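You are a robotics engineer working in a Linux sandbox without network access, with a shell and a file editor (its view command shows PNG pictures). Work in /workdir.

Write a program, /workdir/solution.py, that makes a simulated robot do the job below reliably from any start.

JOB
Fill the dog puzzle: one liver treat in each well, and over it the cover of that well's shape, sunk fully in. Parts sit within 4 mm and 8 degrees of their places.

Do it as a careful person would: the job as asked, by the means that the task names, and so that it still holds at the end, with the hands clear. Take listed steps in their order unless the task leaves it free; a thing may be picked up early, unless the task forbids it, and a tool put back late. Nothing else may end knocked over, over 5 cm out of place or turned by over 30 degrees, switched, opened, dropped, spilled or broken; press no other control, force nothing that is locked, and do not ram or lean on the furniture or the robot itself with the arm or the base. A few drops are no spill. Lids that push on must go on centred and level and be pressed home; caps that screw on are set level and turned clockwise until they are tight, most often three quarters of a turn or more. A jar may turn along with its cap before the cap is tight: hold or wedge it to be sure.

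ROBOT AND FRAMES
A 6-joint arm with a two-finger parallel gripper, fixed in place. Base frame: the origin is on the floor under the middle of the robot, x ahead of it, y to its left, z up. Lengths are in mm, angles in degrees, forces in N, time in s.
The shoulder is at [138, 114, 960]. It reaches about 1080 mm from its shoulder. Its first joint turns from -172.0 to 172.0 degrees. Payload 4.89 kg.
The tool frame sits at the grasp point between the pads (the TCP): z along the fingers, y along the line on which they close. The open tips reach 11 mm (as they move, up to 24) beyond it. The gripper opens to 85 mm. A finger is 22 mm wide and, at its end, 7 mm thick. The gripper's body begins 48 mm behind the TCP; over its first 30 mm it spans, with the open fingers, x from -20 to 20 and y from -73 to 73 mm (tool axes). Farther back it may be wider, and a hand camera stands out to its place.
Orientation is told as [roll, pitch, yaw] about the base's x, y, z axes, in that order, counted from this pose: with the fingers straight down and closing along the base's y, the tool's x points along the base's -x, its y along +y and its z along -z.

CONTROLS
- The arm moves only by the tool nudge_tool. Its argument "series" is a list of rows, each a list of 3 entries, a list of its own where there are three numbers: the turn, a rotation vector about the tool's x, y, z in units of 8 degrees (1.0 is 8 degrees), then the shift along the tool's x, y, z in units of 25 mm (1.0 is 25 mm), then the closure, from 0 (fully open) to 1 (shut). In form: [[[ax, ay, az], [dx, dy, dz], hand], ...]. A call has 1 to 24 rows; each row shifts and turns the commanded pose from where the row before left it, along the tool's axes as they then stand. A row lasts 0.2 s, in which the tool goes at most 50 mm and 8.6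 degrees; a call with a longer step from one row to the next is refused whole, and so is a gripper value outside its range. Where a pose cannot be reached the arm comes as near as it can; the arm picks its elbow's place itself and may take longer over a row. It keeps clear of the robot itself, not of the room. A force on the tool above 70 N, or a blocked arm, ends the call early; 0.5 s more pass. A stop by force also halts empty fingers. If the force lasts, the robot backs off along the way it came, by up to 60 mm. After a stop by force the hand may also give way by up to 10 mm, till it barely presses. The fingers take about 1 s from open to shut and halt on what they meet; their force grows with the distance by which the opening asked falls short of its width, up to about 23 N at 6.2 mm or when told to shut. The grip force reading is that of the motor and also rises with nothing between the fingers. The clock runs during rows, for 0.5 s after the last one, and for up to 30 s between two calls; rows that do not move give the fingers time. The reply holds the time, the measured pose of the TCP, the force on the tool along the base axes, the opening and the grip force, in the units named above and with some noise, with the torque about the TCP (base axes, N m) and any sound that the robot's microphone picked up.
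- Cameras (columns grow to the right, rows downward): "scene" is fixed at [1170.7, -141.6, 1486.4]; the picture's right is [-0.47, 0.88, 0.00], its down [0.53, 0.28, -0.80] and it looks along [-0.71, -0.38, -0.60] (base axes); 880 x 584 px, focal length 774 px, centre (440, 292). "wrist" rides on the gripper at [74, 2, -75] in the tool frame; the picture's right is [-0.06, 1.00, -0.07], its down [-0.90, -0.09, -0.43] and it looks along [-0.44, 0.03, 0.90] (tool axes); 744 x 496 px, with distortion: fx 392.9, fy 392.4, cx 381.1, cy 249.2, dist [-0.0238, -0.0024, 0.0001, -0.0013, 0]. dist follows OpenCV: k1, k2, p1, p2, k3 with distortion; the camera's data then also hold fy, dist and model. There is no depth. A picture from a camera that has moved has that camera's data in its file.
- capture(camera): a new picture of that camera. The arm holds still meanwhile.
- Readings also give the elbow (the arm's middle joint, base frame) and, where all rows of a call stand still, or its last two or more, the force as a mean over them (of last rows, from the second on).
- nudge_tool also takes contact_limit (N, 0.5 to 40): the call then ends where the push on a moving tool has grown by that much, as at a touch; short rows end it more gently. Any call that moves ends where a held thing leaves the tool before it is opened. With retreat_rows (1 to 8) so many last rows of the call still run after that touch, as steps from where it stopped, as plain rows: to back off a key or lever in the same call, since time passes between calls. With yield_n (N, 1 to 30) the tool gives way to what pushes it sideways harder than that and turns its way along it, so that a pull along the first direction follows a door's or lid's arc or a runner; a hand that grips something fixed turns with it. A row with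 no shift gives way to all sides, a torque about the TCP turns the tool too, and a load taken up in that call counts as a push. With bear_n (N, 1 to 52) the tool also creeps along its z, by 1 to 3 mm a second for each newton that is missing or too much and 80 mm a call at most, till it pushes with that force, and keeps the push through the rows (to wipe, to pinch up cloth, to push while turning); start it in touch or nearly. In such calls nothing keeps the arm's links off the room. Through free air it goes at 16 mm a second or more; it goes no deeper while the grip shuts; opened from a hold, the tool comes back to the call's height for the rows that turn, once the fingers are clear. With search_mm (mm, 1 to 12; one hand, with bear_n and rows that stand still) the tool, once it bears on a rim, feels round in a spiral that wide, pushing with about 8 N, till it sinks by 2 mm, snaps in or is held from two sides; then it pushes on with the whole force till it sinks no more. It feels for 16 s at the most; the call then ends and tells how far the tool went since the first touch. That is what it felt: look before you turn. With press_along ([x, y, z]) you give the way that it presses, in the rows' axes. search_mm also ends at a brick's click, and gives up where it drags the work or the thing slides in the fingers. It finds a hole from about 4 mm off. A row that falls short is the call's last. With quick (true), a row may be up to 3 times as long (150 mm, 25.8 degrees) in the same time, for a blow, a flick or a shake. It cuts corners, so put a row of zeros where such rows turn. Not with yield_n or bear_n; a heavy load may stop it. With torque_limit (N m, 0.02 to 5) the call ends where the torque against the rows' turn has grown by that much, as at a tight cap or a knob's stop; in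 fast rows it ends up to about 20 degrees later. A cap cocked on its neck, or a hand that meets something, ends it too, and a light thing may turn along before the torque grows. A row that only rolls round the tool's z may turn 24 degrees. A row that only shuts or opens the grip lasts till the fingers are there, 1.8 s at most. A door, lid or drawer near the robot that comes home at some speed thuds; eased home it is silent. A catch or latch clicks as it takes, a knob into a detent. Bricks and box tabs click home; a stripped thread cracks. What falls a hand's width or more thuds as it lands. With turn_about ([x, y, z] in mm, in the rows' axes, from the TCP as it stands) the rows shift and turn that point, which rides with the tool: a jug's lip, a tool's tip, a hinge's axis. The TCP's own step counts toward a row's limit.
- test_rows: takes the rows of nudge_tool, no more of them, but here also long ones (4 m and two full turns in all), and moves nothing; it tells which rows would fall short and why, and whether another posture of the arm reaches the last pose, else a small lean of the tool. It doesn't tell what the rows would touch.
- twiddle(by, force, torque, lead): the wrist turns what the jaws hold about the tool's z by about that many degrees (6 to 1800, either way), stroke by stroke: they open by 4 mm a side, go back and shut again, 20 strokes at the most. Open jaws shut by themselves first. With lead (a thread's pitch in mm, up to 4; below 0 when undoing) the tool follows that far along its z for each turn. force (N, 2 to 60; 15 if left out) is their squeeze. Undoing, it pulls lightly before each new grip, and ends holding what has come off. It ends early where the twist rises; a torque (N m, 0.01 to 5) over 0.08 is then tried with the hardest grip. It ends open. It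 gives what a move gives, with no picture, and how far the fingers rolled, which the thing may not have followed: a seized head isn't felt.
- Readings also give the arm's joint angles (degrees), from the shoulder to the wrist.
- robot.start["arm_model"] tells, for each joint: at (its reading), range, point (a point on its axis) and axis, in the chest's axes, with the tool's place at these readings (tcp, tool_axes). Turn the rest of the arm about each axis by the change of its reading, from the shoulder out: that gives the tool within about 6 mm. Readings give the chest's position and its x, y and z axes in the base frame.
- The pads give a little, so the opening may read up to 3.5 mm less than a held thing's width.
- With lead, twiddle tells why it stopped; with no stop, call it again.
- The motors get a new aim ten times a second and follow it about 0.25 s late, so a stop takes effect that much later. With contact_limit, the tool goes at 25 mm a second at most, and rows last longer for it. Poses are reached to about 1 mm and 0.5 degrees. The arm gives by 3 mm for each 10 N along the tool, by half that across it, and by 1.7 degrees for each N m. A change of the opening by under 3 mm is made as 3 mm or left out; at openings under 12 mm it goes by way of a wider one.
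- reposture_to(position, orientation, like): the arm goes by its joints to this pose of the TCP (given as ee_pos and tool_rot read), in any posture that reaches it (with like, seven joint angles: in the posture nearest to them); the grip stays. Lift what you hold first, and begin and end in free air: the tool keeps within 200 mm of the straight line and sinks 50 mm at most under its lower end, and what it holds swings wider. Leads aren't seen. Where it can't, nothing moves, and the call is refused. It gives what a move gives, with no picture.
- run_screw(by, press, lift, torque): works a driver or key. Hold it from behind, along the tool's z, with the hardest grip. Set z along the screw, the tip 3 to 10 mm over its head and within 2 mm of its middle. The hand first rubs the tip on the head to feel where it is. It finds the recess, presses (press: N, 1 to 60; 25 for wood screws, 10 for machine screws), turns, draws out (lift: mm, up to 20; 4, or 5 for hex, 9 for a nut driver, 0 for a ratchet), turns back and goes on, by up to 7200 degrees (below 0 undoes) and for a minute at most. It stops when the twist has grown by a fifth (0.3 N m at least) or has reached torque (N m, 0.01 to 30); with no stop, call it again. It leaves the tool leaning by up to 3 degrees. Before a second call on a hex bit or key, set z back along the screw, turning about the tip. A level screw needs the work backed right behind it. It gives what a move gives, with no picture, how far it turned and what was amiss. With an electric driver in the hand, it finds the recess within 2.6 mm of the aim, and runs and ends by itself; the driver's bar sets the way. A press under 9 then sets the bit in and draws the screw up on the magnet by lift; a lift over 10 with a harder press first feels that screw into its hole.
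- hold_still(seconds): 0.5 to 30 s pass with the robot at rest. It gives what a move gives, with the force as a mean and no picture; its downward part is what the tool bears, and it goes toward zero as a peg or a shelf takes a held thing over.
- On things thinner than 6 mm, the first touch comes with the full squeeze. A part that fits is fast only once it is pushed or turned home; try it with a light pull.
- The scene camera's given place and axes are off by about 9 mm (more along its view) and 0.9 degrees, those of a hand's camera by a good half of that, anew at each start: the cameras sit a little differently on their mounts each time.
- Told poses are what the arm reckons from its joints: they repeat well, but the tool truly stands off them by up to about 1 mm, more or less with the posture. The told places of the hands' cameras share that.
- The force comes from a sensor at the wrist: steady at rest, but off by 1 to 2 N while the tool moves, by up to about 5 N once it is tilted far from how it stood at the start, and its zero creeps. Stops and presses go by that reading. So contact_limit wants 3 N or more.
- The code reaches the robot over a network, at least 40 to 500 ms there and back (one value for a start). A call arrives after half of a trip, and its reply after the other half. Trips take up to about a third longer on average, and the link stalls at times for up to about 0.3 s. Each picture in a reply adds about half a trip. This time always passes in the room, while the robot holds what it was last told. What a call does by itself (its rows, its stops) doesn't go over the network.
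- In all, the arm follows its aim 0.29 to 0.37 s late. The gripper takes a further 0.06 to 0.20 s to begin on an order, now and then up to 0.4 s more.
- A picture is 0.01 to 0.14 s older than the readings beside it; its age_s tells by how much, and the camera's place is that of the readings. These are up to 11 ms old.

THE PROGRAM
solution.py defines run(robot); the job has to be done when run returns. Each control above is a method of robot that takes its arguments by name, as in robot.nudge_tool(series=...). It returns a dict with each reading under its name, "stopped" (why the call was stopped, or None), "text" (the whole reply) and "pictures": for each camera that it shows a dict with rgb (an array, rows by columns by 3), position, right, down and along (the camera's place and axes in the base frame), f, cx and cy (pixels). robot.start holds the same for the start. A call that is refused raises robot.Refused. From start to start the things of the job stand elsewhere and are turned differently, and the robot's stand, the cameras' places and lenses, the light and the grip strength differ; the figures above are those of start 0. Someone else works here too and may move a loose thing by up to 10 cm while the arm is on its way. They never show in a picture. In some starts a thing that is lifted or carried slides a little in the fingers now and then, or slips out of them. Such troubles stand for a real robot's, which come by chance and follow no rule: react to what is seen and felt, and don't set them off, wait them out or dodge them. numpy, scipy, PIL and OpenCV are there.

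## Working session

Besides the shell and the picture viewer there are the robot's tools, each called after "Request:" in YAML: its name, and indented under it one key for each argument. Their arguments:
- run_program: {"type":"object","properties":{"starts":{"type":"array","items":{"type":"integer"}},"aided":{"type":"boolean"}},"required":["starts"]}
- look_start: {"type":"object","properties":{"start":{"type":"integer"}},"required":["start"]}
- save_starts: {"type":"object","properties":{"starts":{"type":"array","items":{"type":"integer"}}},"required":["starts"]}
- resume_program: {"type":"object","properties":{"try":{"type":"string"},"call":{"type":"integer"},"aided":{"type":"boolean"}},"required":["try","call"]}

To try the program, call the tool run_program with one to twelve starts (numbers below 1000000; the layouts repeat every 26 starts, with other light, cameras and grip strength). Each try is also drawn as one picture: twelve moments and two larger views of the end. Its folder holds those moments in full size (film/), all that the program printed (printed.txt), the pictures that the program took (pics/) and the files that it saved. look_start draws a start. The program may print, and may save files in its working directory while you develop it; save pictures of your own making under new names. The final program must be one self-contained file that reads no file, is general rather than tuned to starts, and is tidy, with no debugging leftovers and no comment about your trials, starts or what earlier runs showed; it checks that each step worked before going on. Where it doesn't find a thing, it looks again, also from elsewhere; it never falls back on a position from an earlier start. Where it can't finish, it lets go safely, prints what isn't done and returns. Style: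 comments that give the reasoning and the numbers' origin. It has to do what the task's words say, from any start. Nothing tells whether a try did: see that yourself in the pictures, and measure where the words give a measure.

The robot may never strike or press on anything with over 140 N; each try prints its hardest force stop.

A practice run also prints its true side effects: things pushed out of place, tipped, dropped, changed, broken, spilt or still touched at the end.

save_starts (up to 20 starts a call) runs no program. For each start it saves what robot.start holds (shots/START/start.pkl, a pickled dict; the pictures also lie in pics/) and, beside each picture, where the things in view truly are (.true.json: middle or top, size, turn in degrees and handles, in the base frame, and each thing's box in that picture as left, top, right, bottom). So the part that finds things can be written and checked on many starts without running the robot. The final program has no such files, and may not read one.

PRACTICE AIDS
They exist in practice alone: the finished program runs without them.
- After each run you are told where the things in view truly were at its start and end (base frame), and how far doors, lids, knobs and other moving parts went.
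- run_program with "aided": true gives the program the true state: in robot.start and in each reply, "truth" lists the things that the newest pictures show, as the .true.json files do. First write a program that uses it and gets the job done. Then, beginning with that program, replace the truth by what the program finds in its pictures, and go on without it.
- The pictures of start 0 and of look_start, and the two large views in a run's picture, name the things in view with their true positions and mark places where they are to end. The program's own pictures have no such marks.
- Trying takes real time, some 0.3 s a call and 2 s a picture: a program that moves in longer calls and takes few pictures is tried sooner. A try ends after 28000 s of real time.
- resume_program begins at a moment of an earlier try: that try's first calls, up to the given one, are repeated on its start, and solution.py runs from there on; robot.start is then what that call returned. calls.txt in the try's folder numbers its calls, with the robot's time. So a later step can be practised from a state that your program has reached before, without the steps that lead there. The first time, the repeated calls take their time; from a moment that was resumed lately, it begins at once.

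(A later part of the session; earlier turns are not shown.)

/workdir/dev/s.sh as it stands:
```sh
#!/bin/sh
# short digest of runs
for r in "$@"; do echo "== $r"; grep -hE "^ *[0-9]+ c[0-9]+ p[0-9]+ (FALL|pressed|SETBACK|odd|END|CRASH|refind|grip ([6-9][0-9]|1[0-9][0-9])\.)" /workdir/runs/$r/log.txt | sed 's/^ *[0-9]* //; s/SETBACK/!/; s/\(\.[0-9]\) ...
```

```bash
cd /workdir && cat src/50_arm.py src/60_plan.py
```

```text
# ----------------------------------------------------------------------------------------------
# The arm.
# ----------------------------------------------------------------------------------------------
DOWN = np.diag([-1.0, 1.0, -1.0])   # the tool's axes at roll, pitch and yaw zero
X, Y = np.eye(3)[:2]
WIDE = 85.0
CAMERA = np.array([86, 0, -90])     # the middle of the hand camera's body, in the tool frame


class Setback(Exception):
    """A step did not work out; the hand is made safe and the step is tried anew."""


class Kinematics:
    """The arm's joints in closed form, elbow up: much of the work lies at the end of its reach,
    so that thousands of poses have to be weighed."""

    def __init__(self, start):
        model = start["arm_model"]
        point, axis = np.array(model["point"]), np.array(model["axis"])
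        side = axis[1]
        self.base = point[0] + start["chest position"]
        self.upper = np.linalg.norm(np.cross(point[3] - point[1], side))
        self.fore = np.linalg.norm(np.cross(point[4] - point[3], side))
        self.offset = (point[5] - point[0]) @ side
        self.wrist = abs((point[6] - point[5]) @ axis[5])
        self.hand = (np.array(model["tcp"]) - point[5]) @ axis[6]
        # Keep off the stops, the straight elbow and the straight wrist.
        self.limits = np.delete(model["range"], 2, axis=0) + [3, -3]
        self.limits[2, 0], self.limits[4] = 9, (25, 155)

    def joints(self, T):
        """The six joint angles for a pose of the tool, or None if it is out of reach."""
        x, y, z = T[:3, :3].T
        p = T[:3, 3] - self.hand * z - self.base
        radius = np.hypot(p[0], p[1])
        if radius < 2 * self.offset:
            return None
        pan = np.arctan2(p[1], p[0]) - np.arcsin(self.offset / radius)
        out = np.array([np.cos(pan), np.sin(pan), 0])
        pitch = np.arctan2(z @ out, -z[2])
        link = out * np.cos(pitch) + UP * np.sin(pitch)
        a, h = (p - self.wrist * link) @ out, p[2] - self.wrist * link[2]
        c = (a * a + h * h - self.upper ** 2 - self.fore ** 2) / (2 * self.upper * self.fore)
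        if abs(c) > 1:
            return None
        elbow = np.arccos(c)
        lift = np.arctan2(a, h) - np.arctan2(self.fore * np.sin(elbow), self.upper + self.fore * c)
        q = np.degrees([pan, lift, elbow, lift + elbow + pitch,
                        np.arccos(np.clip(z[1] * out[0] - z[0] * out[1], -1, 1)),
                        np.arctan2(link @ y, -link @ x)])
        return q if np.all((q >= self.limits[:, 0]) & (q <= self.limits[:, 1])) else None

    def chain(self, q):
        """The tool's pose at these joint angles, and points along the forearm and the wrist."""
        pan, lift, elbow, wrist, swing, roll = np.radians(q)
        out = np.array([np.cos(pan), np.sin(pan), 0])
        side = np.array([-out[1], out[0], 0])
        pitch = wrist - lift - elbow
        link = out * np.cos(pitch) + UP * np.sin(pitch)
        z = side * np.cos(swing) + (out * np.sin(pitch) - UP * np.cos(pitch)) * np.sin(swing)
        x = -link * np.cos(roll) - np.cross(z, link) * np.sin(roll)
        forearm = self.fore * (out * np.sin(lift + elbow) + UP * np.cos(lift + elbow))
        first = self.base + self.upper * (out * np.sin(lift) + UP * np.cos(lift)) + forearm
        second = first + self.offset * side
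        tool = pose(second + self.wrist * link + self.hand * z,
                    np.column_stack([x, np.cross(z, x), z]))
        return tool, np.array([first - forearm / 3, first, (first + second) / 2, second])

    def outward(self, T):
        return unit((T[:3, 3] - self.base) * [1, 1, 0])


@lru_cache(maxsize=None)
def hand_shape(opening):
    """The hand in the tool frame as (points, radii): points on the fingers, balls for the rest."""
    inner, tip = opening / 2, tip_reach(opening)
    knuckle = max(63 + opening / 10, inner + 32)
    back = np.array([(11, inner, tip), (11, inner + 7.5, tip), (12, inner + 17, tip - 20),
                     (14, inner + 26, tip - 40), (20, inner + 28, tip - 46),
                     (14, knuckle, tip - 58), (14, knuckle, tip - 70)])
    back = np.vstack([np.linspace(a, b, 4) for a, b in zip(back, back[1:])])
    fingers = np.vstack([back * [x, y, 1] for x in np.linspace(-1, 1, 5) for y in (1, -1)])
    # The gripper's body, the force sensor and the last joint; the plug box; the camera.
    balls = np.array([(0, 0, -88, 44), (0, 0, -135, 44), (0, 0, -185, 44), (0, 0, -245, 55),
                      (-42, 0, -86, 30), (*CAMERA, 26)])
    return np.vstack([fingers, balls[:, :3]]), np.r_[np.zeros(len(fingers)), balls[:, 3]]


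def between(A, B, share):
    return pose(A[:3, 3] + share * (B[:3, 3] - A[:3, 3]),
                turn(share * turn_of(B[:3, :3] @ A[:3, :3].T)) @ A[:3, :3])


def paced(route):
    """Poses along route(0 to 1), a row apart, that speed up and slow down over three rows."""
    shares = np.linspace(0, 1, 41)
    poses = [route(share) for share in shares]
    # A row may go 50 mm and 8.6 degrees; the rest is left for the route's bends.
    effort = np.cumsum([0] + [max(np.divide(gap(a, b), (42, 7.2)))
                              for a, b in zip(poses, poses[1:])])
    count = int(effort[-1]) + 4
    speed = np.minimum(1, np.minimum(np.arange(1, count + 1), np.arange(count, 0, -1)) / 4)
    return [route(share)
            for share in np.interp(np.cumsum(speed) / speed.sum() * effort[-1], effort, shares)]


class Arm:
    def __init__(self, robot):
        self.robot, self.reading = robot, robot.start
        self.kinematics = Kinematics(robot.start)
        self.aim = self.pose            # rows count from the commanded pose, which isn't told
        self.closure = 0.0

    @property
    def pose(self):
        rotation = Rotation.from_euler("xyz", self.reading["tool_rot"], degrees=True).as_matrix()
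        return pose(self.reading["ee_pos"], rotation @ DOWN)

    @property
    def joints(self):
        return np.delete(self.reading["joint angles"], 2)

    @property
    def opening(self):
        return self.reading["opening"]

    @property
    def gripping(self):
        """Empty fingers come to within a millimetre of the opening asked, and bear no force."""
        short = self.opening - WIDE * (1 - self.closure)
        return self.opening > 8 and (short > 1.2 or self.reading["gripper_force"] > 1.2)

    def follow(self, path, **options):
        """Go through the poses, one a row. Returns why that was cut short, or None."""
        for first in range(0, len(path), 24):
            rows = []
            for T in path[first:first + 24]:
                step, self.aim = inverse(self.aim) @ T, T
                rows.append([(turn_of(step[:3, :3]) / 8).tolist(), (step[:3, 3] / 25).tolist(),
                             self.closure])
            try:
                self.reading = self.robot.nudge_tool(series=rows, **options)
            except self.robot.Refused as refusal:
                self.aim = self.pose
                raise Setback(f"a move was refused ({refusal})")
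            if self.reading["stopped"] or "bear_n" in options:
                self.aim = self.pose
                return self.reading["stopped"]
        # The joints stick by some 0.5 mm, at random: only a lasting difference is taken over.
        self.aim = between(self.aim, self.pose, 0.25 if gap(self.aim, self.pose)[0] < 4 else 1)
        return None

    def glide(self, route):
        stopped = self.follow(paced(route))
        if stopped:
            raise Setback(stopped.split(";")[0])

    def lower(self, goal, last, force=4.0):
        """Go to the goal, but stop at a touch; returns whether there was one. From goal + last it
        goes straight, at 10 mm/s: a stop comes 0.3 s late, and so the push stays under 10 N."""
        start, above = self.aim, shifted(goal, last)
        count = int(max(np.divide(gap(start, above), (5, 4)))) + 1
        slow = int(np.linalg.norm(last) / 2)
        path = [between(start, above, (k + 1) / count) for k in range(count)]
        path += [between(above, goal, (k + 1) / slow) for k in range(slow)]
        stopped = self.follow(path, contact_limit=force)
        if stopped and "force" not in stopped:
            raise Setback(stopped.split(";")[0])
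        return bool(stopped)

    def press(self, force, **options):
        """Bear straight down."""
        down = (-self.aim[2, :3]).tolist()
        self.follow([self.aim] * 8, bear_n=force, press_along=down, **options)

    def grip(self, opening):
        self.closure = float(np.clip(1 - opening / WIDE, 0, 1))
        if self.follow([self.aim]):     # cut short: the fingers are still on their way
            self.follow([self.aim])


# ----------------------------------------------------------------------------------------------
# Planning. Choices are weighed by a cost in which one point is about one degree of lean.
# ----------------------------------------------------------------------------------------------
LIFT = 18.0         # the first stretch up from a grasp, which is gone straight
STANDOFF = 62.0     # from so far behind a grasp, the camera sees the part past the fingers
SPARE = 8.0         # by how much the fingers are wider than a part that they go over
RELEASE = 1.5       # the same when they let a treat go: so close, they guide it as it falls
REGRASP = 35.0      # the cost of setting a part down on the way and taking it anew
LEANS = (-75, -65, -55, *range(-48, 49, 6), 55, 65, 75)

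# A way to take a part: the tool in the part's frame, and the width that the fingers have to go
# over; the part in the tool's frame once it is held, and its width between the pads then.
Grip = namedtuple("Grip", "cost tool span held width")


def leaning(yaw, lean):
    """Tool axes, leaned about the closing line. Positive leans bring the camera side up."""
    return turn(yaw * UP) @ DOWN @ turn(lean * Y)


def lean_cost(lean):
    """With the camera side down, the camera sees less and comes near things."""
    return 0.5 * lean if lean > 0 else -0.8 * lean


def pads_at(yaw, lean, height, width, aside=0.0):
    """The tool's pose with the pads on the z axis and their lowest corner at the given height.
    The more they lean, the nearer that corner comes to the axis, to keep them across it."""
    side = -1 if lean >= 0 else 1
    corner = np.array([11 * side, 0, tip_reach(width)])
    offset = 11 * side * max(0, 1 - abs(lean) / 35) + aside
    return pose(leaning(yaw, 0) @ X * offset + height * UP, leaning(yaw, lean)) @ pose(-corner)


def treat_grips(scale, deep):
    """Just below its rounded top edges, so that it can be let far down into the pit; deeper if
    that has failed. Where room is short also off its middle, or askew: the pads turn it square
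    from 12 degrees, and from 36 on they hold it by two edges."""
    for lean, yaw, aside, askew in product(LEANS, range(0, 360, 90), (0, 4, -4, 7, -7),
                                           (0, 12, -12, 36, -36, 45)):
        span = GRIP * scale * abs(turn(askew * UP)[0]).sum()
        width, kept = (span, askew) if abs(askew) > 12 else (GRIP * scale, 0)
        depth = (6 if deep or askew or aside else 3) + 4.2 * min(1, abs(lean) / 30)
        tool = pads_at(yaw, lean, GRIP * scale - depth, width, aside)
        yield Grip(lean_cost(lean) + abs(aside) ** 3 / 14 + 0.9 * abs(askew),
                   yawed(askew) @ tool, span, inverse(yawed(kept) @ tool), width)


def knob_grips(scale):
    """By the knob, down to just over the plate."""
    for lean, yaw in product(LEANS, range(0, 360, 10)):
        tool = pads_at(yaw, lean, PLATE * scale + 2.5, GRIP * scale)
        yield Grip(lean_cost(lean), tool, GRIP * scale, inverse(tool), GRIP * scale)


def plate_grips(kind, scale):
    """Across the plate, for turning over a cover that has fallen on its knob. The hand can lean
    by 60 degrees when it sets it down, and from another 65 the cover falls flat by itself."""
    rim = (RIM[kind].points - PLAY * RIM[kind].normals) * scale
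    for yaw in range(0, 360, 5):
        along, across, _ = (rim @ leaning(yaw, 0)).T
        ends = [along[side * across > (side * across).max() - 0.5] for side in (1, -1)]
        low, high = max(end.min() for end in ends), min(end.max() for end in ends)
        skew, width = max(0, low - high), np.ptp(across)
        if skew < width / 4:        # the pads bear nearly opposite each other
            middle = leaning(yaw, 0) @ [low + high, across.max() + across.min(), -PLATE * scale] / 2
            for lean, depth in product(range(0, 181, 6), (14, 8)):
                back = tip_reach(width) - depth - skew / 2
                tool = pose(middle, leaning(yaw, lean)) @ pose(-back * UP)
                cost = 60 + skew - depth + 0.3 * lean + 1.5 * np.clip(lean - 108, 0, 20)
                yield Grip(cost, tool, width + 2, inverse(tool), width)


@lru_cache(maxsize=None)
def grips(kind, scale, deep):
    if kind == TREAT:
        return list(treat_grips(scale, deep))
    return [*knob_grips(scale), *plate_grips(kind, scale)]


def cheapest(options, further_cost):
    """The best of (cost, choice) pairs. The further cost is reckoned only while it can matter."""
    best = (np.inf, None)
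    for cost, choice in sorted(options, key=lambda option: option[0]):
        if cost >= best[0]:
            break
        best = min(best, (cost + further_cost(choice), choice), key=lambda option: option[0])
    return best


class Planner:
    def __init__(self, arm, bench):
        self.arm, self.bench, self.kinematics = arm, bench, arm.kinematics
        self.failed = []            # poses of the tool at which taking or setting down went wrong

    def body(self, T, opening, held=None):
        """Hand, wrist, forearm and what is held, at a pose of the tool: (points, radii)."""
        points, radii = hand_shape(round(opening))
        pieces, q = [(apply(T, points), radii)], self.kinematics.joints(T)
        if q is not None:
            pieces.append((self.kinematics.chain(q)[1], np.array([45.0, 62, 50, 62])))
        if held:
            pieces.append((apply(T, held.skin), np.zeros(len(held.skin))))
        return join(pieces)

    def strain(self, T):
        """The cost of a posture from which the tool can also rise a little."""
        both = [self.kinematics.joints(T)]
        if both[0] is not None:
            both.append(self.kinematics.joints(shifted(T, LIFT * UP)))
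        if both[-1] is None:
            return np.inf
        return (0.6 * max(0, 26 - min(q[2] for q in both)) + max(0, abs(both[0][5]) - 166)
                + 0.3 * angle(T[:3, 2], -UP) + 0.015 * abs(both[0][5] - self.arm.joints[5]))

    def risk(self, T, opening):
        """The cost of coming near things. Poses are known to about a millimetre."""
        points, radii = self.body(T, opening)
        clearance = (self.bench.distance(points) - radii).min()
        # The wrist (the large balls) is modelled only roughly, and so stays well up.
        if clearance < 0.8 or points[radii > 45, 2].min() < self.bench.table + 150:
            return np.inf
        return 2.5 * max(0, 5 - clearance) ** 2 + 1.5 * self.bench.trespass(points, radii)

    def shunned(self, T):
        return sum(40 * np.less(gap(T, other), (12, 25)).all() for other in self.failed)

    def failures_at(self, part):
        return sum(np.linalg.norm((apply(T, 20 * UP) - part.middle)[:2]) < 16 for T in self.failed)

    def above(self, T, opening, held=None):
        """The pose raised clear of everything, and drawn in as far as the reach asks."""
        points, radii = self.body(T, opening, held)
        T = shifted(T, UP * max(0, self.bench.ceiling - (points[:, 2] - radii).min()))
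        for pull in range(0, 120, 3):
            drawn = shifted(T, -pull * self.kinematics.outward(T))
            if self.kinematics.joints(drawn) is not None:
                return drawn
        return T

    def delivery(self, held, width, well, near=None):
        """(cost, pose of the tool) for letting the held part go in that well."""
        seat, options = self.bench.seat(held.kind, well).pose, []
        # A cover that the camera sees nearly edge-on can't be measured in the fingers.
        slant = angle(CAMERA - held.middle, held.pose[:3, 2])
        edge_on = 0 if held.kind == TREAT else 2 * max(0, slant - 55)
        for yaw in range(0, 360, PERIOD[held.kind]):
            T, drop = seat @ yawed(yaw) @ inverse(held.pose), 0
            if near is not None and gap(T, near)[1] > 40:
                continue
            if held.kind == TREAT:
                # The fingers don't fit into the pit, but mostly into the step above it. They go
                # down till they all but touch: the farther the treat falls, the more it bounces.
                drops = np.arange(6, 34, 0.5)
                tips = apply(T, hand_shape(round(width + RELEASE))[0])
                tips = tips[tips[:, 2] < tips[:, 2].min() + 12]
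                room = self.bench.tray_distance(tips + drops[:, None, None] * UP).min(1)
                drop = drops[np.argmax(room > (1.1 if near is None else 0.4))] - 0.4
                T = shifted(T, drop * UP)
            change = 0 if near is None else gap(T, near)[1]
            options.append((self.strain(T) + 1.5 * max(0, drop - 8) + 0.2 * change + edge_on, T))
        clear = 10 * (held.kind == TREAT)     # the fingertips' room in the step is settled above
        return cheapest(options, lambda T: self.risk(shifted(T, clear * UP), width + SPARE))

    def free_spot(self):
        """An empty place on the board, within easy reach."""
        bench = self.bench
        spots = level_grid(bench.on_tray(0, 0, TRAY_HEIGHT)[:3, 3], 300, 10).reshape(-1, 3)
        room = [-bench.off_board(spots) + 12, bench.tray_distance(spots + 3 * UP) - 5]
        room += [part.distance(spots + 3 * UP) for part in bench.loose]
        far = np.linalg.norm((spots - self.kinematics.base)[:, :2], axis=1)
        merit = (np.minimum(np.min(room, axis=0), 55) - 0.15 * np.maximum(far - 830, 0)
                 - 0.01 * np.linalg.norm(spots - self.arm.pose[:3, 3], axis=1))
        return spots[np.argmax(merit)]

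    def parking(self, held):
        """The tool's pose for setting the held part down, as level as may be; or None."""
        if self.bench.board is None:
            return None
        options, skin, spot = [], held.skin, self.free_spot()
        for lean in np.arange(-30, 70, 3):
            R = leaning(0, lean)
            tilt = angle(R @ held.pose[:3, 2], UP)
            foot = (R @ held.middle) * [1, 1, 0] + (skin @ R[2]).min() * UP
            options += [(1.5 * tilt, (yaw, pose(-foot, R))) for yaw in range(0, 360, 20)]

        def tool(choice):
            return pose(spot) @ yawed(choice[0]) @ choice[1]

        def further_cost(choice):
            T = tool(choice)
            cost = self.strain(T) + self.shunned(T)
            if cost < np.inf:
                cost += self.risk(shifted(T, 2 * UP), self.arm.opening + SPARE)
            return cost

        choice = cheapest(options, further_cost)[1]
        return choice and tool(choice)

    def grasp(self, part, well):
        """The best grip for taking the part to that well, or None."""
        onward = {}

        def further_cost(grip):
            T, key = part.pose @ grip.tool, grip.held.tobytes()
            cost = self.strain(T) if T[2, 2] < -0.3 else np.inf
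            if cost < np.inf:
                cost += self.risk(T, grip.span + SPARE)
            if cost == np.inf:
                return cost
            if key not in onward:
                held = Part(part.kind, grip.held, part.scale)
                onward[key] = self.delivery(held, grip.width, well)[0]
            return (cost + min(onward[key], REGRASP) + self.shunned(T)
                    + 1.5 * self.bench.trespass(*self.body(T @ pose(-STANDOFF * UP), grip.span)))

        options = grips(part.kind, part.scale, deep=self.failures_at(part) > 0)
        return cheapest([(grip.cost, grip) for grip in options], further_cost)[1]

    def viewpoint(self, mount, target, distance, radius, sight, held, like=None, roll=None):
        """A pose from which the camera sees a ball round the target: as far as may be along the
        given line of sight, and with the hand turned like a given pose or to a given roll."""
        ray = mount.ray(np.degrees(np.arcsin(radius / distance)))
        tilts = [np.eye(3)]
        tilts += [turn(lean * axis) for lean in (10, 20, 32, 45, 58) for axis in ring(8)]
        upright = [leaning(yaw, 0) for yaw in range(0, 360, 15)]
        if like is not None:
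            upright.append(like[:3, :3])
        options = []
        for R, stretch in product((tilt @ R for tilt in tilts for R in upright),
                                  (1, 1.2, 1.5, 2.5)):
            T = pose(target - R @ (mount.true[:3, 3] + ray * distance * stretch), R)
            q = self.kinematics.joints(T)
            if q is not None:
                cost = (angle(R @ ray, sight) + 60 * (stretch - 1) + 0.3 * max(0, 26 - q[2])
                        + 0.05 * abs(q - self.arm.joints).max())
                cost += 0 if like is None else 0.6 * gap(T, like)[1]
                cost += 0 if roll is None else 0.5 * abs(q[5] - roll)
                options.append((cost, T))

        def further_cost(T):
            points, radii = self.body(T, self.arm.opening, held)
            if (points[:, 2] - radii).min() < self.bench.ceiling:
                return np.inf
            return 2 * self.bench.trespass(points, radii)

        return cheapest(options, further_cost)[1]

    def route(self, goal, held=None):
        """A way between two raised poses. It follows the joints, so it stays within their ranges,
        and it bulges upward and inward as far as is needed to stay high and in the yard."""
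        first, last = self.arm.joints, self.kinematics.joints(goal)
        if last is None:
            raise Setback("a pose is out of reach")

        def bulged(lift, pull):
            def route(share):
                T = self.kinematics.chain(first + share * (last - first))[0]
                bulge = np.sin(np.pi / 2 * min(1, 3 * share, 3 - 3 * share))
                return shifted(T, bulge * (lift * UP - pull * self.kinematics.outward(T)))
            return route

        def fault(route):
            measures = []
            for T in map(route, np.linspace(0, 1, 25)):
                points, radii = self.body(T, self.arm.opening, held)
                measures.append((3 * max(0, self.bench.ceiling - 3 - (points[:, 2] - radii).min()),
                                 self.bench.trespass(points, radii),
                                 100 * (self.kinematics.joints(T) is None)))
            allowed = np.linspace(measures[0], measures[-1], len(measures))
            return 20 * np.maximum(measures - allowed, 0).max(0).sum()

        options = [(lift + 0.5 * pull, bulged(lift, pull))
                   for lift in (0, 15, 35, 70, 120) for pull in (0, 25, 60, 120, 200)]
        return cheapest(options, fault)[1]
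```

```bash
cd /workdir && sed -n 15,56p runs/037_start2028/log.txt | cut -c1-260; sed -n 125,140p runs/037_start2028/log.txt | cut -c1-260; ls runs/037_start2028; sed -n 44,50p runs/037_start2028/calls.txt | cut -c1-400;  sed -n 64,74p runs/037_start2028/calls.txt | cut -c1-400
```

```text
  88 c39 p19 track 0.84 <-0.4 0.3 0.0 y-0.0 t0.0> [0.00 0.00]
  88 c39 p19 pit square 0.41 TRUE [122.00 -66.70 -5.00] dy-32 t0
 104 c43 p20 part treat 0.73 0.73 0.96 <402.2 -485.0 773.5 y-3.0 t0.0> TRUE [-0.20 -0.00 -0.10] dy0 t0
 107 c45 p21 part treat 0.69 0.66 1.00 <402.2 -485.0 773.5 y-3.2 t0.0> TRUE [-0.20 0.00 -0.10] dy0 t0
 107 c45 p21 grip 4.80 17.16 <402.1 -485.7 811.7 y-93.2 t6.0> [-68.90 29.95 102.85 127.33 87.53 -155.78] 0.00
 114 c46 p21 at [0.18 -0.22 -0.93] [0.01 0.10 0.25]
 115 c47 p21 shut 2.34 0.10 [0.40 0.20 0.50]
 117 c48 p21 shut -0.36 3.40 [0.50 -0.20 0.70]
 118 c49 p21 deliver house 11.71 <381.4 -663.7 826.1 y93.6 t6.0>
 126 c52 p22 held 0.84 [-0.43 0.00 -0.13] [0.00 0.07 0.00] TRUE [-0.20 -0.30 0.10] dy-0 t14 13.88 16.80
 126 c52 p22 track 0.82 <0.0 -0.1 0.6 y0.0 t0.0> [0.08 0.00]
 126 c52 p22 pit house 0.28 TRUE [-12.50 -44.40 112.40] dy-4 t14
 129 c54 p23 held 0.86 [-0.20 -0.00 0.10] [-0.00 0.03 -0.00] TRUE [-0.10 0.00 0.50] dy-0 t0 0.13 16.80
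 129 c54 p23 track 0.82 <0.0 0.1 -0.1 y-0.0 t0.0> [0.15 0.01]
 134 c55 p23 drop <-0.6 -0.6 9.4 y-0.3 t0.2>
 135 c56 p23 open 2.04 0.10
 140 c60 p25 track 0.79 <-0.1 -0.0 0.0 y-0.0 t0.0> [0.01 0.00]
 140 c60 p25 pit house 1.67 TRUE [0.50 0.60 -0.50] dy-2 t0
 140 c60 p25 result TRUE [0.50 0.60 -0.50] dy-2 t0
 148 c63 p26 part treat 0.75 0.75 1.00 <659.0 -642.0 773.6 y62.0 t0.0> TRUE [-0.00 0.00 -0.20] dy0 t0
 153 c65 p27 part treat 0.78 0.82 1.00 <659.0 -641.9 773.7 y61.7 t0.0> TRUE [-0.00 -0.10 -0.30] dy0 t0
 153 c65 p27 grip 9.60 17.16 <657.8 -641.3 811.9 y151.7 t12.0> [-57.42 57.91 55.44 123.88 84.20 -28.55] 9.64
 161 c66 p27 high 1.03
 162 c67 p27 at [-0.76 0.26 -0.07] [0.21 -0.23 -0.10]
 163 c68 p27 shut 2.84 0.10 [-0.30 -0.40 1.10]
 164 c69 p27 shut -1.46 25.10 [-0.50 -0.30 1.50]
 165 c70 p27 STOP stopped in row 2: the held thing left the tool; the commanded pose is now the measured one [657.30 -640.90 818.20] 15.70
 165 c70 p27 SETBACK stopped in row 2: the held thing left the tool 15.70
 194 c85 p33 track 0.74 <-0.2 0.1 -0.2 y-0.0 t0.0> [0.22 0.01]
 194 c85 p33 survey False [<467.7 -584.0 773.4 y179.6 t0.0> [234.00 132.00]] [hex 0.67 [1.20 0.70 -10.70] dy0 t0] [hea 0.67 [-1.30 1.10 -2.80] dy0 t0] [bon 0.62 [-1.10 0.60 -0.70] dy-0 t0] [squ 0.57 [-0.90 0.80 0.00] dy-0 t26] [rou 0.56 [-0.70 0.10 -0.70] dy0 
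 207 c87 p34 track 0.84 <0.7 0.0 -0.2 y0.0 t0.0> [0.01 0.00]
 207 c87 p34 pit heart 0.43 TRUE [-79.40 -4.40 -0.10] dy-2 t0
 210 c89 p35 track 0.82 <-0.1 0.2 -0.2 y0.0 t0.0> [0.01 0.00]
 210 c89 p35 pit bone 0.40 TRUE [117.20 12.60 -5.00] dy-33 t0
 213 c91 p36 track 0.86 <-0.1 -0.5 -0.1 y0.1 t0.0> [0.04 0.00]
 213 c91 p36 pit hexagon 0.43 TRUE [4.80 75.40 -4.80] dy-40 t0
 215 c93 p37 track 0.86 <0.0 0.1 0.3 y-0.1 t0.0> [0.03 0.01]
 215 c93 p37 pit round 0.40 TRUE [-75.50 70.20 -5.10] dy-40 t0
 218 c95 p38 track 0.84 <0.2 0.3 0.0 y-0.1 t0.0> [0.00 0.00]
 218 c95 p38 pit square 0.39 TRUE [122.30 -66.60 -5.20] dy-33 t0
 226 c98 p39 part treat 0.70 0.70 1.00 <380.5 -510.1 773.3 y54.2 t0.0> TRUE [0.50 0.10 0.10] dy-0 t0
 235 c101 p40 part treat 0.71 0.76 0.98 <380.9 -510.1 773.8 y54.5 t0.0> TRUE [0.10 0.10 -0.30] dy-1 t0
 407 c176 p63 result TRUE [0.40 0.60 -0.40] dy-4 t0
 422 c181 p65 odd 0.52 0.53 <660.7 -641.5 773.8 y62.5 t6.7>
 422 c181 p65 part treat 0.52 0.58 0.98 <659.8 -640.4 773.9 y62.1 t0.0> TRUE [-0.80 -1.60 -0.50] dy-1 t0
 433 c184 p66 part treat 0.53 0.55 0.99 <659.7 -640.3 774.0 y151.8 t0.0> TRUE [-0.70 -1.70 -0.60] dy-1 t0
 433 c184 p66 grip 9.60 17.16 <658.5 -639.6 812.1 y151.8 t12.0> [-57.32 57.80 55.64 123.96 84.20 -28.57] 9.37
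 441 c185 p66 at [0.22 -0.15 -0.21] [-0.27 -0.08 0.27]
 442 c186 p66 shut 2.04 0.10 [-0.30 -0.50 1.00]
 444 c187 p66 shut -1.96 0.00 [-0.20 -0.60 0.90]
 445 c188 p66 shut 2.04 0.00 [-0.30 -0.60 1.20]
 446 c189 p66 shut -1.96 0.10 [-0.20 -0.40 0.70]
 447 c190 p66 shut 2.04 0.10 [0.00 -0.60 1.00]
 449 c191 p66 shut -2.76 0.10 [-0.10 -0.80 1.10]
 450 c192 p66 shut 2.04 0.10 [-0.20 -0.80 1.10]
 451 c193 p66 shut -3.56 3.50 [-0.30 -0.70 0.90]
 453 c194 p66 deliver square 8.82 <535.6 -575.5 826.9 y-176.3 t12.1>
 456 c196 p67 held 0.62 [-0.28 -0.00 -0.04] [-0.00 0.08 0.00] TRUE [-0.50 0.30 -0.80] dy0 t12 12.15 13.60
calls.txt
film
film.png
keep.pkl
log.txt
pics
printed.txt
solution.py
44 107.3 s nudge_tool
45 107.6 s capture
46 113.6 s nudge_tool
47 115.0 s nudge_tool
48 116.6 s nudge_tool
49 118.5 s nudge_tool
50 124.5 s nudge_tool
64 153.2 s nudge_tool
65 153.4 s capture
66 161.0 s nudge_tool
67 162.0 s nudge_tool
68 163.3 s nudge_tool
69 164.5 s nudge_tool
70 165.4 s nudge_tool
71 167.2 s nudge_tool
72 169.3 s nudge_tool
73 175.1 s nudge_tool
74 177.4 s nudge_tool
```

```bash
cd /workdir && dev/s.sh 037_start2028 037_start2030 037_start2031 037_start2033 037_start2037 037_start2040; grep -nE " (shut|STOP|grip|at|high|SETBACK) " runs/037_start2030/log.txt | cut -c1-200 | head -50
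```

```text
== 037_start2028
c70 p27 ! stopped in row 2: the held thing left the tool 15.70
c181 p65 odd 0.52 0.53 <660.7 -641.5 773.8 y62.5 t6.7>
c209 p72 odd 0.52 0.3 <462.0 -736.7 772.8 y-176.9 t18.4>
c295 p102 odd 0.44 0.29 <694.4 -723.0 773.4 y5.1 t23.6>
c301 p103 ! the well can't be reached with this grip 16.80
c319 p107 pressed {} <-0.4 0.8 5.8 y-90.1 t0.3> [0.9 -2.5 5.00]
c339 p114 END 866.35 154.82
drops 9.4:dy-2,t0 11.7:dy1,t0 8.3:dy0,t90 8.2:dy-9,t90 11.8:dy-4,t0 9.9:dy0,t0
sinks 0.1 -0.1 -0.1 0.4 -0.9 6.1 -1.6
== 037_start2030
c44 p15 ! the fingers missed the treat 22.40
c259 p82 pressed {} <-0.8 -0.8 3.2 y-164.9 t0.2> [-0.2 4.9 5.60]
c275 p87 pressed {} <-1.1 0.1 -1.0 y179.7 t0.3> [2.1 -0.8 6.90]
c283 p90 END 653.25 71.72
drops 6.8:dy7,t0 14.6:dy1,t0 7.2:dy-0,t0 7.1:dy11,t0 9.9:dy1,t0 7.1:dy-0,t0
sinks -0.4 -0.2 -0.1 0.1 4.1 4.2
== 037_start2031
c190 p65 ! the hexagon is not where it seemed to be 24.40
c256 p88 END 576.28 80.41
drops 9.0:dy-1,t0 10.2:dy0,t0 7.4:dy0,t0 7.8:dy-1,t0 11.0:dy3,t0 8.1:dy7,t0
sinks -0.3 0.6 0.2 0.1 0.3 -0.8
== 037_start2033
c126 p39 ! the fingers missed the treat 26.40
c192 p59 ! the well can't be reached with this grip 14.80
c255 p78 pressed {} <0.6 0.2 5.2 y179.9 t0.2> [-1.7 2.9 5.80]
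c262 p80 pressed {} <0.5 0.4 5.3 y-179.8 t0.2> [-1.8 3.8 6.40]
c263 p80 pressed {'search_mm': 3} <-0.7 -0.4 -1.7 y-179.1 t0.4> [3.3 -1.6 5.80]
c295 p90 pressed {} <1.3 0.1 3.7 y-89.9 t0.2> [-3.0 -0.8 4.10]
c302 p92 pressed {} <-0.2 0.4 6.4 y-90.2 t0.2> [-2.6 0.2 6.90]
c303 p92 pressed {'search_mm': 3} <0.0 0.2 -0.3 y-90.6 t0.2> [0.1 -1.0 1.10]
c316 p97 END 715.38 83.44
drops 8.8:dy2,t0 14.7:dy-13,t0 9.1:dy-1,t0 10.8:dy0,t0 7.5:dy0,t0 11.0:dy1,t0
sinks -0.3 1.2 -0.1 6.2 5.8 -0.3 5.9 6.6
== 037_start2037
c173 p58 pressed {} <0.2 0.6 7.8 y0.1 t0.3> [-0.5 1.5 5.70]
c248 p83 END 612.91 71.54
drops 12.8:dy-1,t0 11.7:dy1,t0 8.1:dy-0,t0 6.6:dy6,t0 7.9:dy-4,t0 11.5:dy-2,t0
sinks -0.0 7.9 0.8 -0.5 -0.6 -1.3 -0.1
== 037_start2040
c85 p27 ! stopped in row 5: the held thing left the tool 13.60
c147 p47 ! stopped in row 8: the held thing left the tool 13.60
c305 p101 END 752.53 101.52
drops 7.7:dy-1,t0 8.1:dy0,t0 7.6:dy-8,t90 7.5:dy-2,t20 7.5:dy2,t20 10.1:dy3,t0
sinks 0.6 0.0 0.3 -0.6 -0.6 -0.9
7:  88 c34 p15 grip 0.00 15.01 <501.9 -421.7 802.0 y-85.8 t0.0> [-56.33 31.29 104.11 135.40 90.00 -150.52] 0.00
8:  93 c35 p15 at [0.42 -0.19 -0.35] [-0.11 0.09 0.11]
9:  94 c36 p15 shut 2.49 0.00 [0.30 0.00 0.00]
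10:  96 c37 p15 shut -1.51 0.00 [0.00 0.10 -0.30]
11:  97 c38 p15 shut 2.49 0.00 [0.00 0.10 -0.30]
12:  99 c39 p15 shut -2.51 0.00 [0.00 0.10 -0.20]
13: 100 c40 p15 shut 2.49 0.10 [0.40 0.30 -0.20]
14: 101 c41 p15 shut -3.41 0.00 [0.20 0.30 -0.10]
15: 103 c42 p15 shut 2.49 0.00 [0.30 -0.10 -0.40]
16: 104 c43 p15 shut -4.41 0.00 [0.20 0.20 -0.10]
17: 106 c44 p15 SETBACK the fingers missed the treat 22.40
22: 146 c63 p23 grip 0.00 15.01 <444.5 -437.5 802.6 y-138.8 t0.0> [-61.99 28.41 109.12 137.53 90.00 -103.17] 0.00
23: 151 c64 p23 at [-0.70 -0.61 0.14] [-0.07 0.08 0.32]
24: 152 c65 p23 shut 3.19 0.00 [0.10 0.10 -0.40]
25: 154 c66 p23 STOP stopped in row 1: the held thing left the tool; the commanded pose is now the measured one [443.80 -438.10 802.80] 14.90
26: 156 c67 p23 shut -0.51 2.70 [0.30 -0.20 -0.50]
27: 157 c68 p23 shut 2.49 0.30 [0.40 -0.30 -0.20]
28: 159 c69 p23 shut -0.51 3.60 [0.50 -0.40 -0.50]
42: 186 c85 p29 grip 0.00 15.01 <775.2 -528.2 802.0 y-114.0 t0.0> [-45.11 68.05 32.94 100.99 90.00 -111.12] 0.00
43: 192 c86 p29 at [-0.12 0.36 -0.22] [0.03 0.31 -0.11]
44: 193 c87 p29 shut 2.19 0.10 [0.30 0.20 0.00]
45: 195 c88 p29 shut -0.11 3.30 [0.20 0.00 0.00]
59: 222 c104 p35 grip 0.00 15.01 <631.8 -402.0 802.2 y-153.1 t0.0> [-46.16 40.42 87.20 127.62 90.00 -73.03] 0.00
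60: 227 c105 p35 at [0.60 -0.44 -0.18] [-0.13 0.04 0.13]
61: 229 c106 p35 shut 2.49 0.10 [0.10 0.10 -0.10]
62: 230 c107 p35 shut -0.11 1.90 [0.20 0.10 0.10]
63: 232 c108 p35 shut 2.49 0.00 [0.10 -0.10 0.00]
64: 233 c109 p35 shut -0.51 3.80 [0.30 -0.10 -0.20]
78: 262 c125 p41 grip 0.00 15.01 <586.3 -403.7 802.2 y66.4 t0.0> [-49.15 36.62 94.31 130.93 90.00 64.48] 0.00
79: 267 c126 p41 at [-0.56 -0.78 -0.31] [-0.01 0.22 0.23]
80: 268 c127 p41 shut 2.49 0.10 [0.10 0.00 0.10]
81: 270 c128 p41 shut 5.49 0.10 [0.30 0.10 -0.30]
82: 272 c129 p41 shut 2.49 0.00 [0.20 0.00 0.10]
83: 273 c130 p41 shut -1.81 0.70 [0.40 0.10 -0.10]
84: 274 c131 p41 shut 2.19 0.10 [0.00 0.10 0.10]
85: 276 c132 p41 shut -1.81 3.20 [0.30 0.10 -0.20]
99: 304 c148 p47 grip 4.57 15.01 <548.7 -450.9 799.3 y133.8 t0.0> [-54.32 37.04 94.08 131.12 90.00 -8.08] 0.00
100: 309 c149 p47 at [0.24 -0.69 0.37] [0.29 0.13 0.04]
101: 310 c150 p47 shut 3.19 0.10 [0.60 0.10 -0.10]
102: 313 c151 p47 shut -0.11 3.50 [0.50 -0.10 -0.20]
116: 339 c167 p53 grip 0.00 15.01 <470.3 -464.7 802.5 y96.0 t0.0> [-61.04 32.15 102.44 134.59 90.00 22.98] 0.00
117: 344 c168 p53 at [-0.01 0.23 -0.02] [0.17 0.32 -0.08]
118: 345 c169 p53 shut 2.49 0.10 [0.30 -0.30 0.10]
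119: 347 c170 p53 shut -0.11 1.40 [0.40 -0.20 -0.10]
120: 349 c171 p53 shut 2.49 0.10 [0.30 -0.10 -0.10]
121: 350 c172 p53 shut -0.51 4.00 [0.50 0.00 0.10]
135: 378 c188 p59 grip 14.40 15.01 <396.1 -686.0 807.2 y89.2 t17.5> [-72.29 43.90 87.05 147.66 95.35 17.70] 0.00
136: 384 c189 p59 at [-0.60 0.84 0.19] [-0.18 -0.24 0.07]
137: 386 c190 p59 shut -0.11 23.60 [0.30 -0.40 -2.10]
149: 412 c203 p64 grip 9.60 15.01 <817.6 -455.8 795.0 y-126.6 t12.3> [-43.15 66.26 38.19 103.45 77.69 -96.62] 5.40
```

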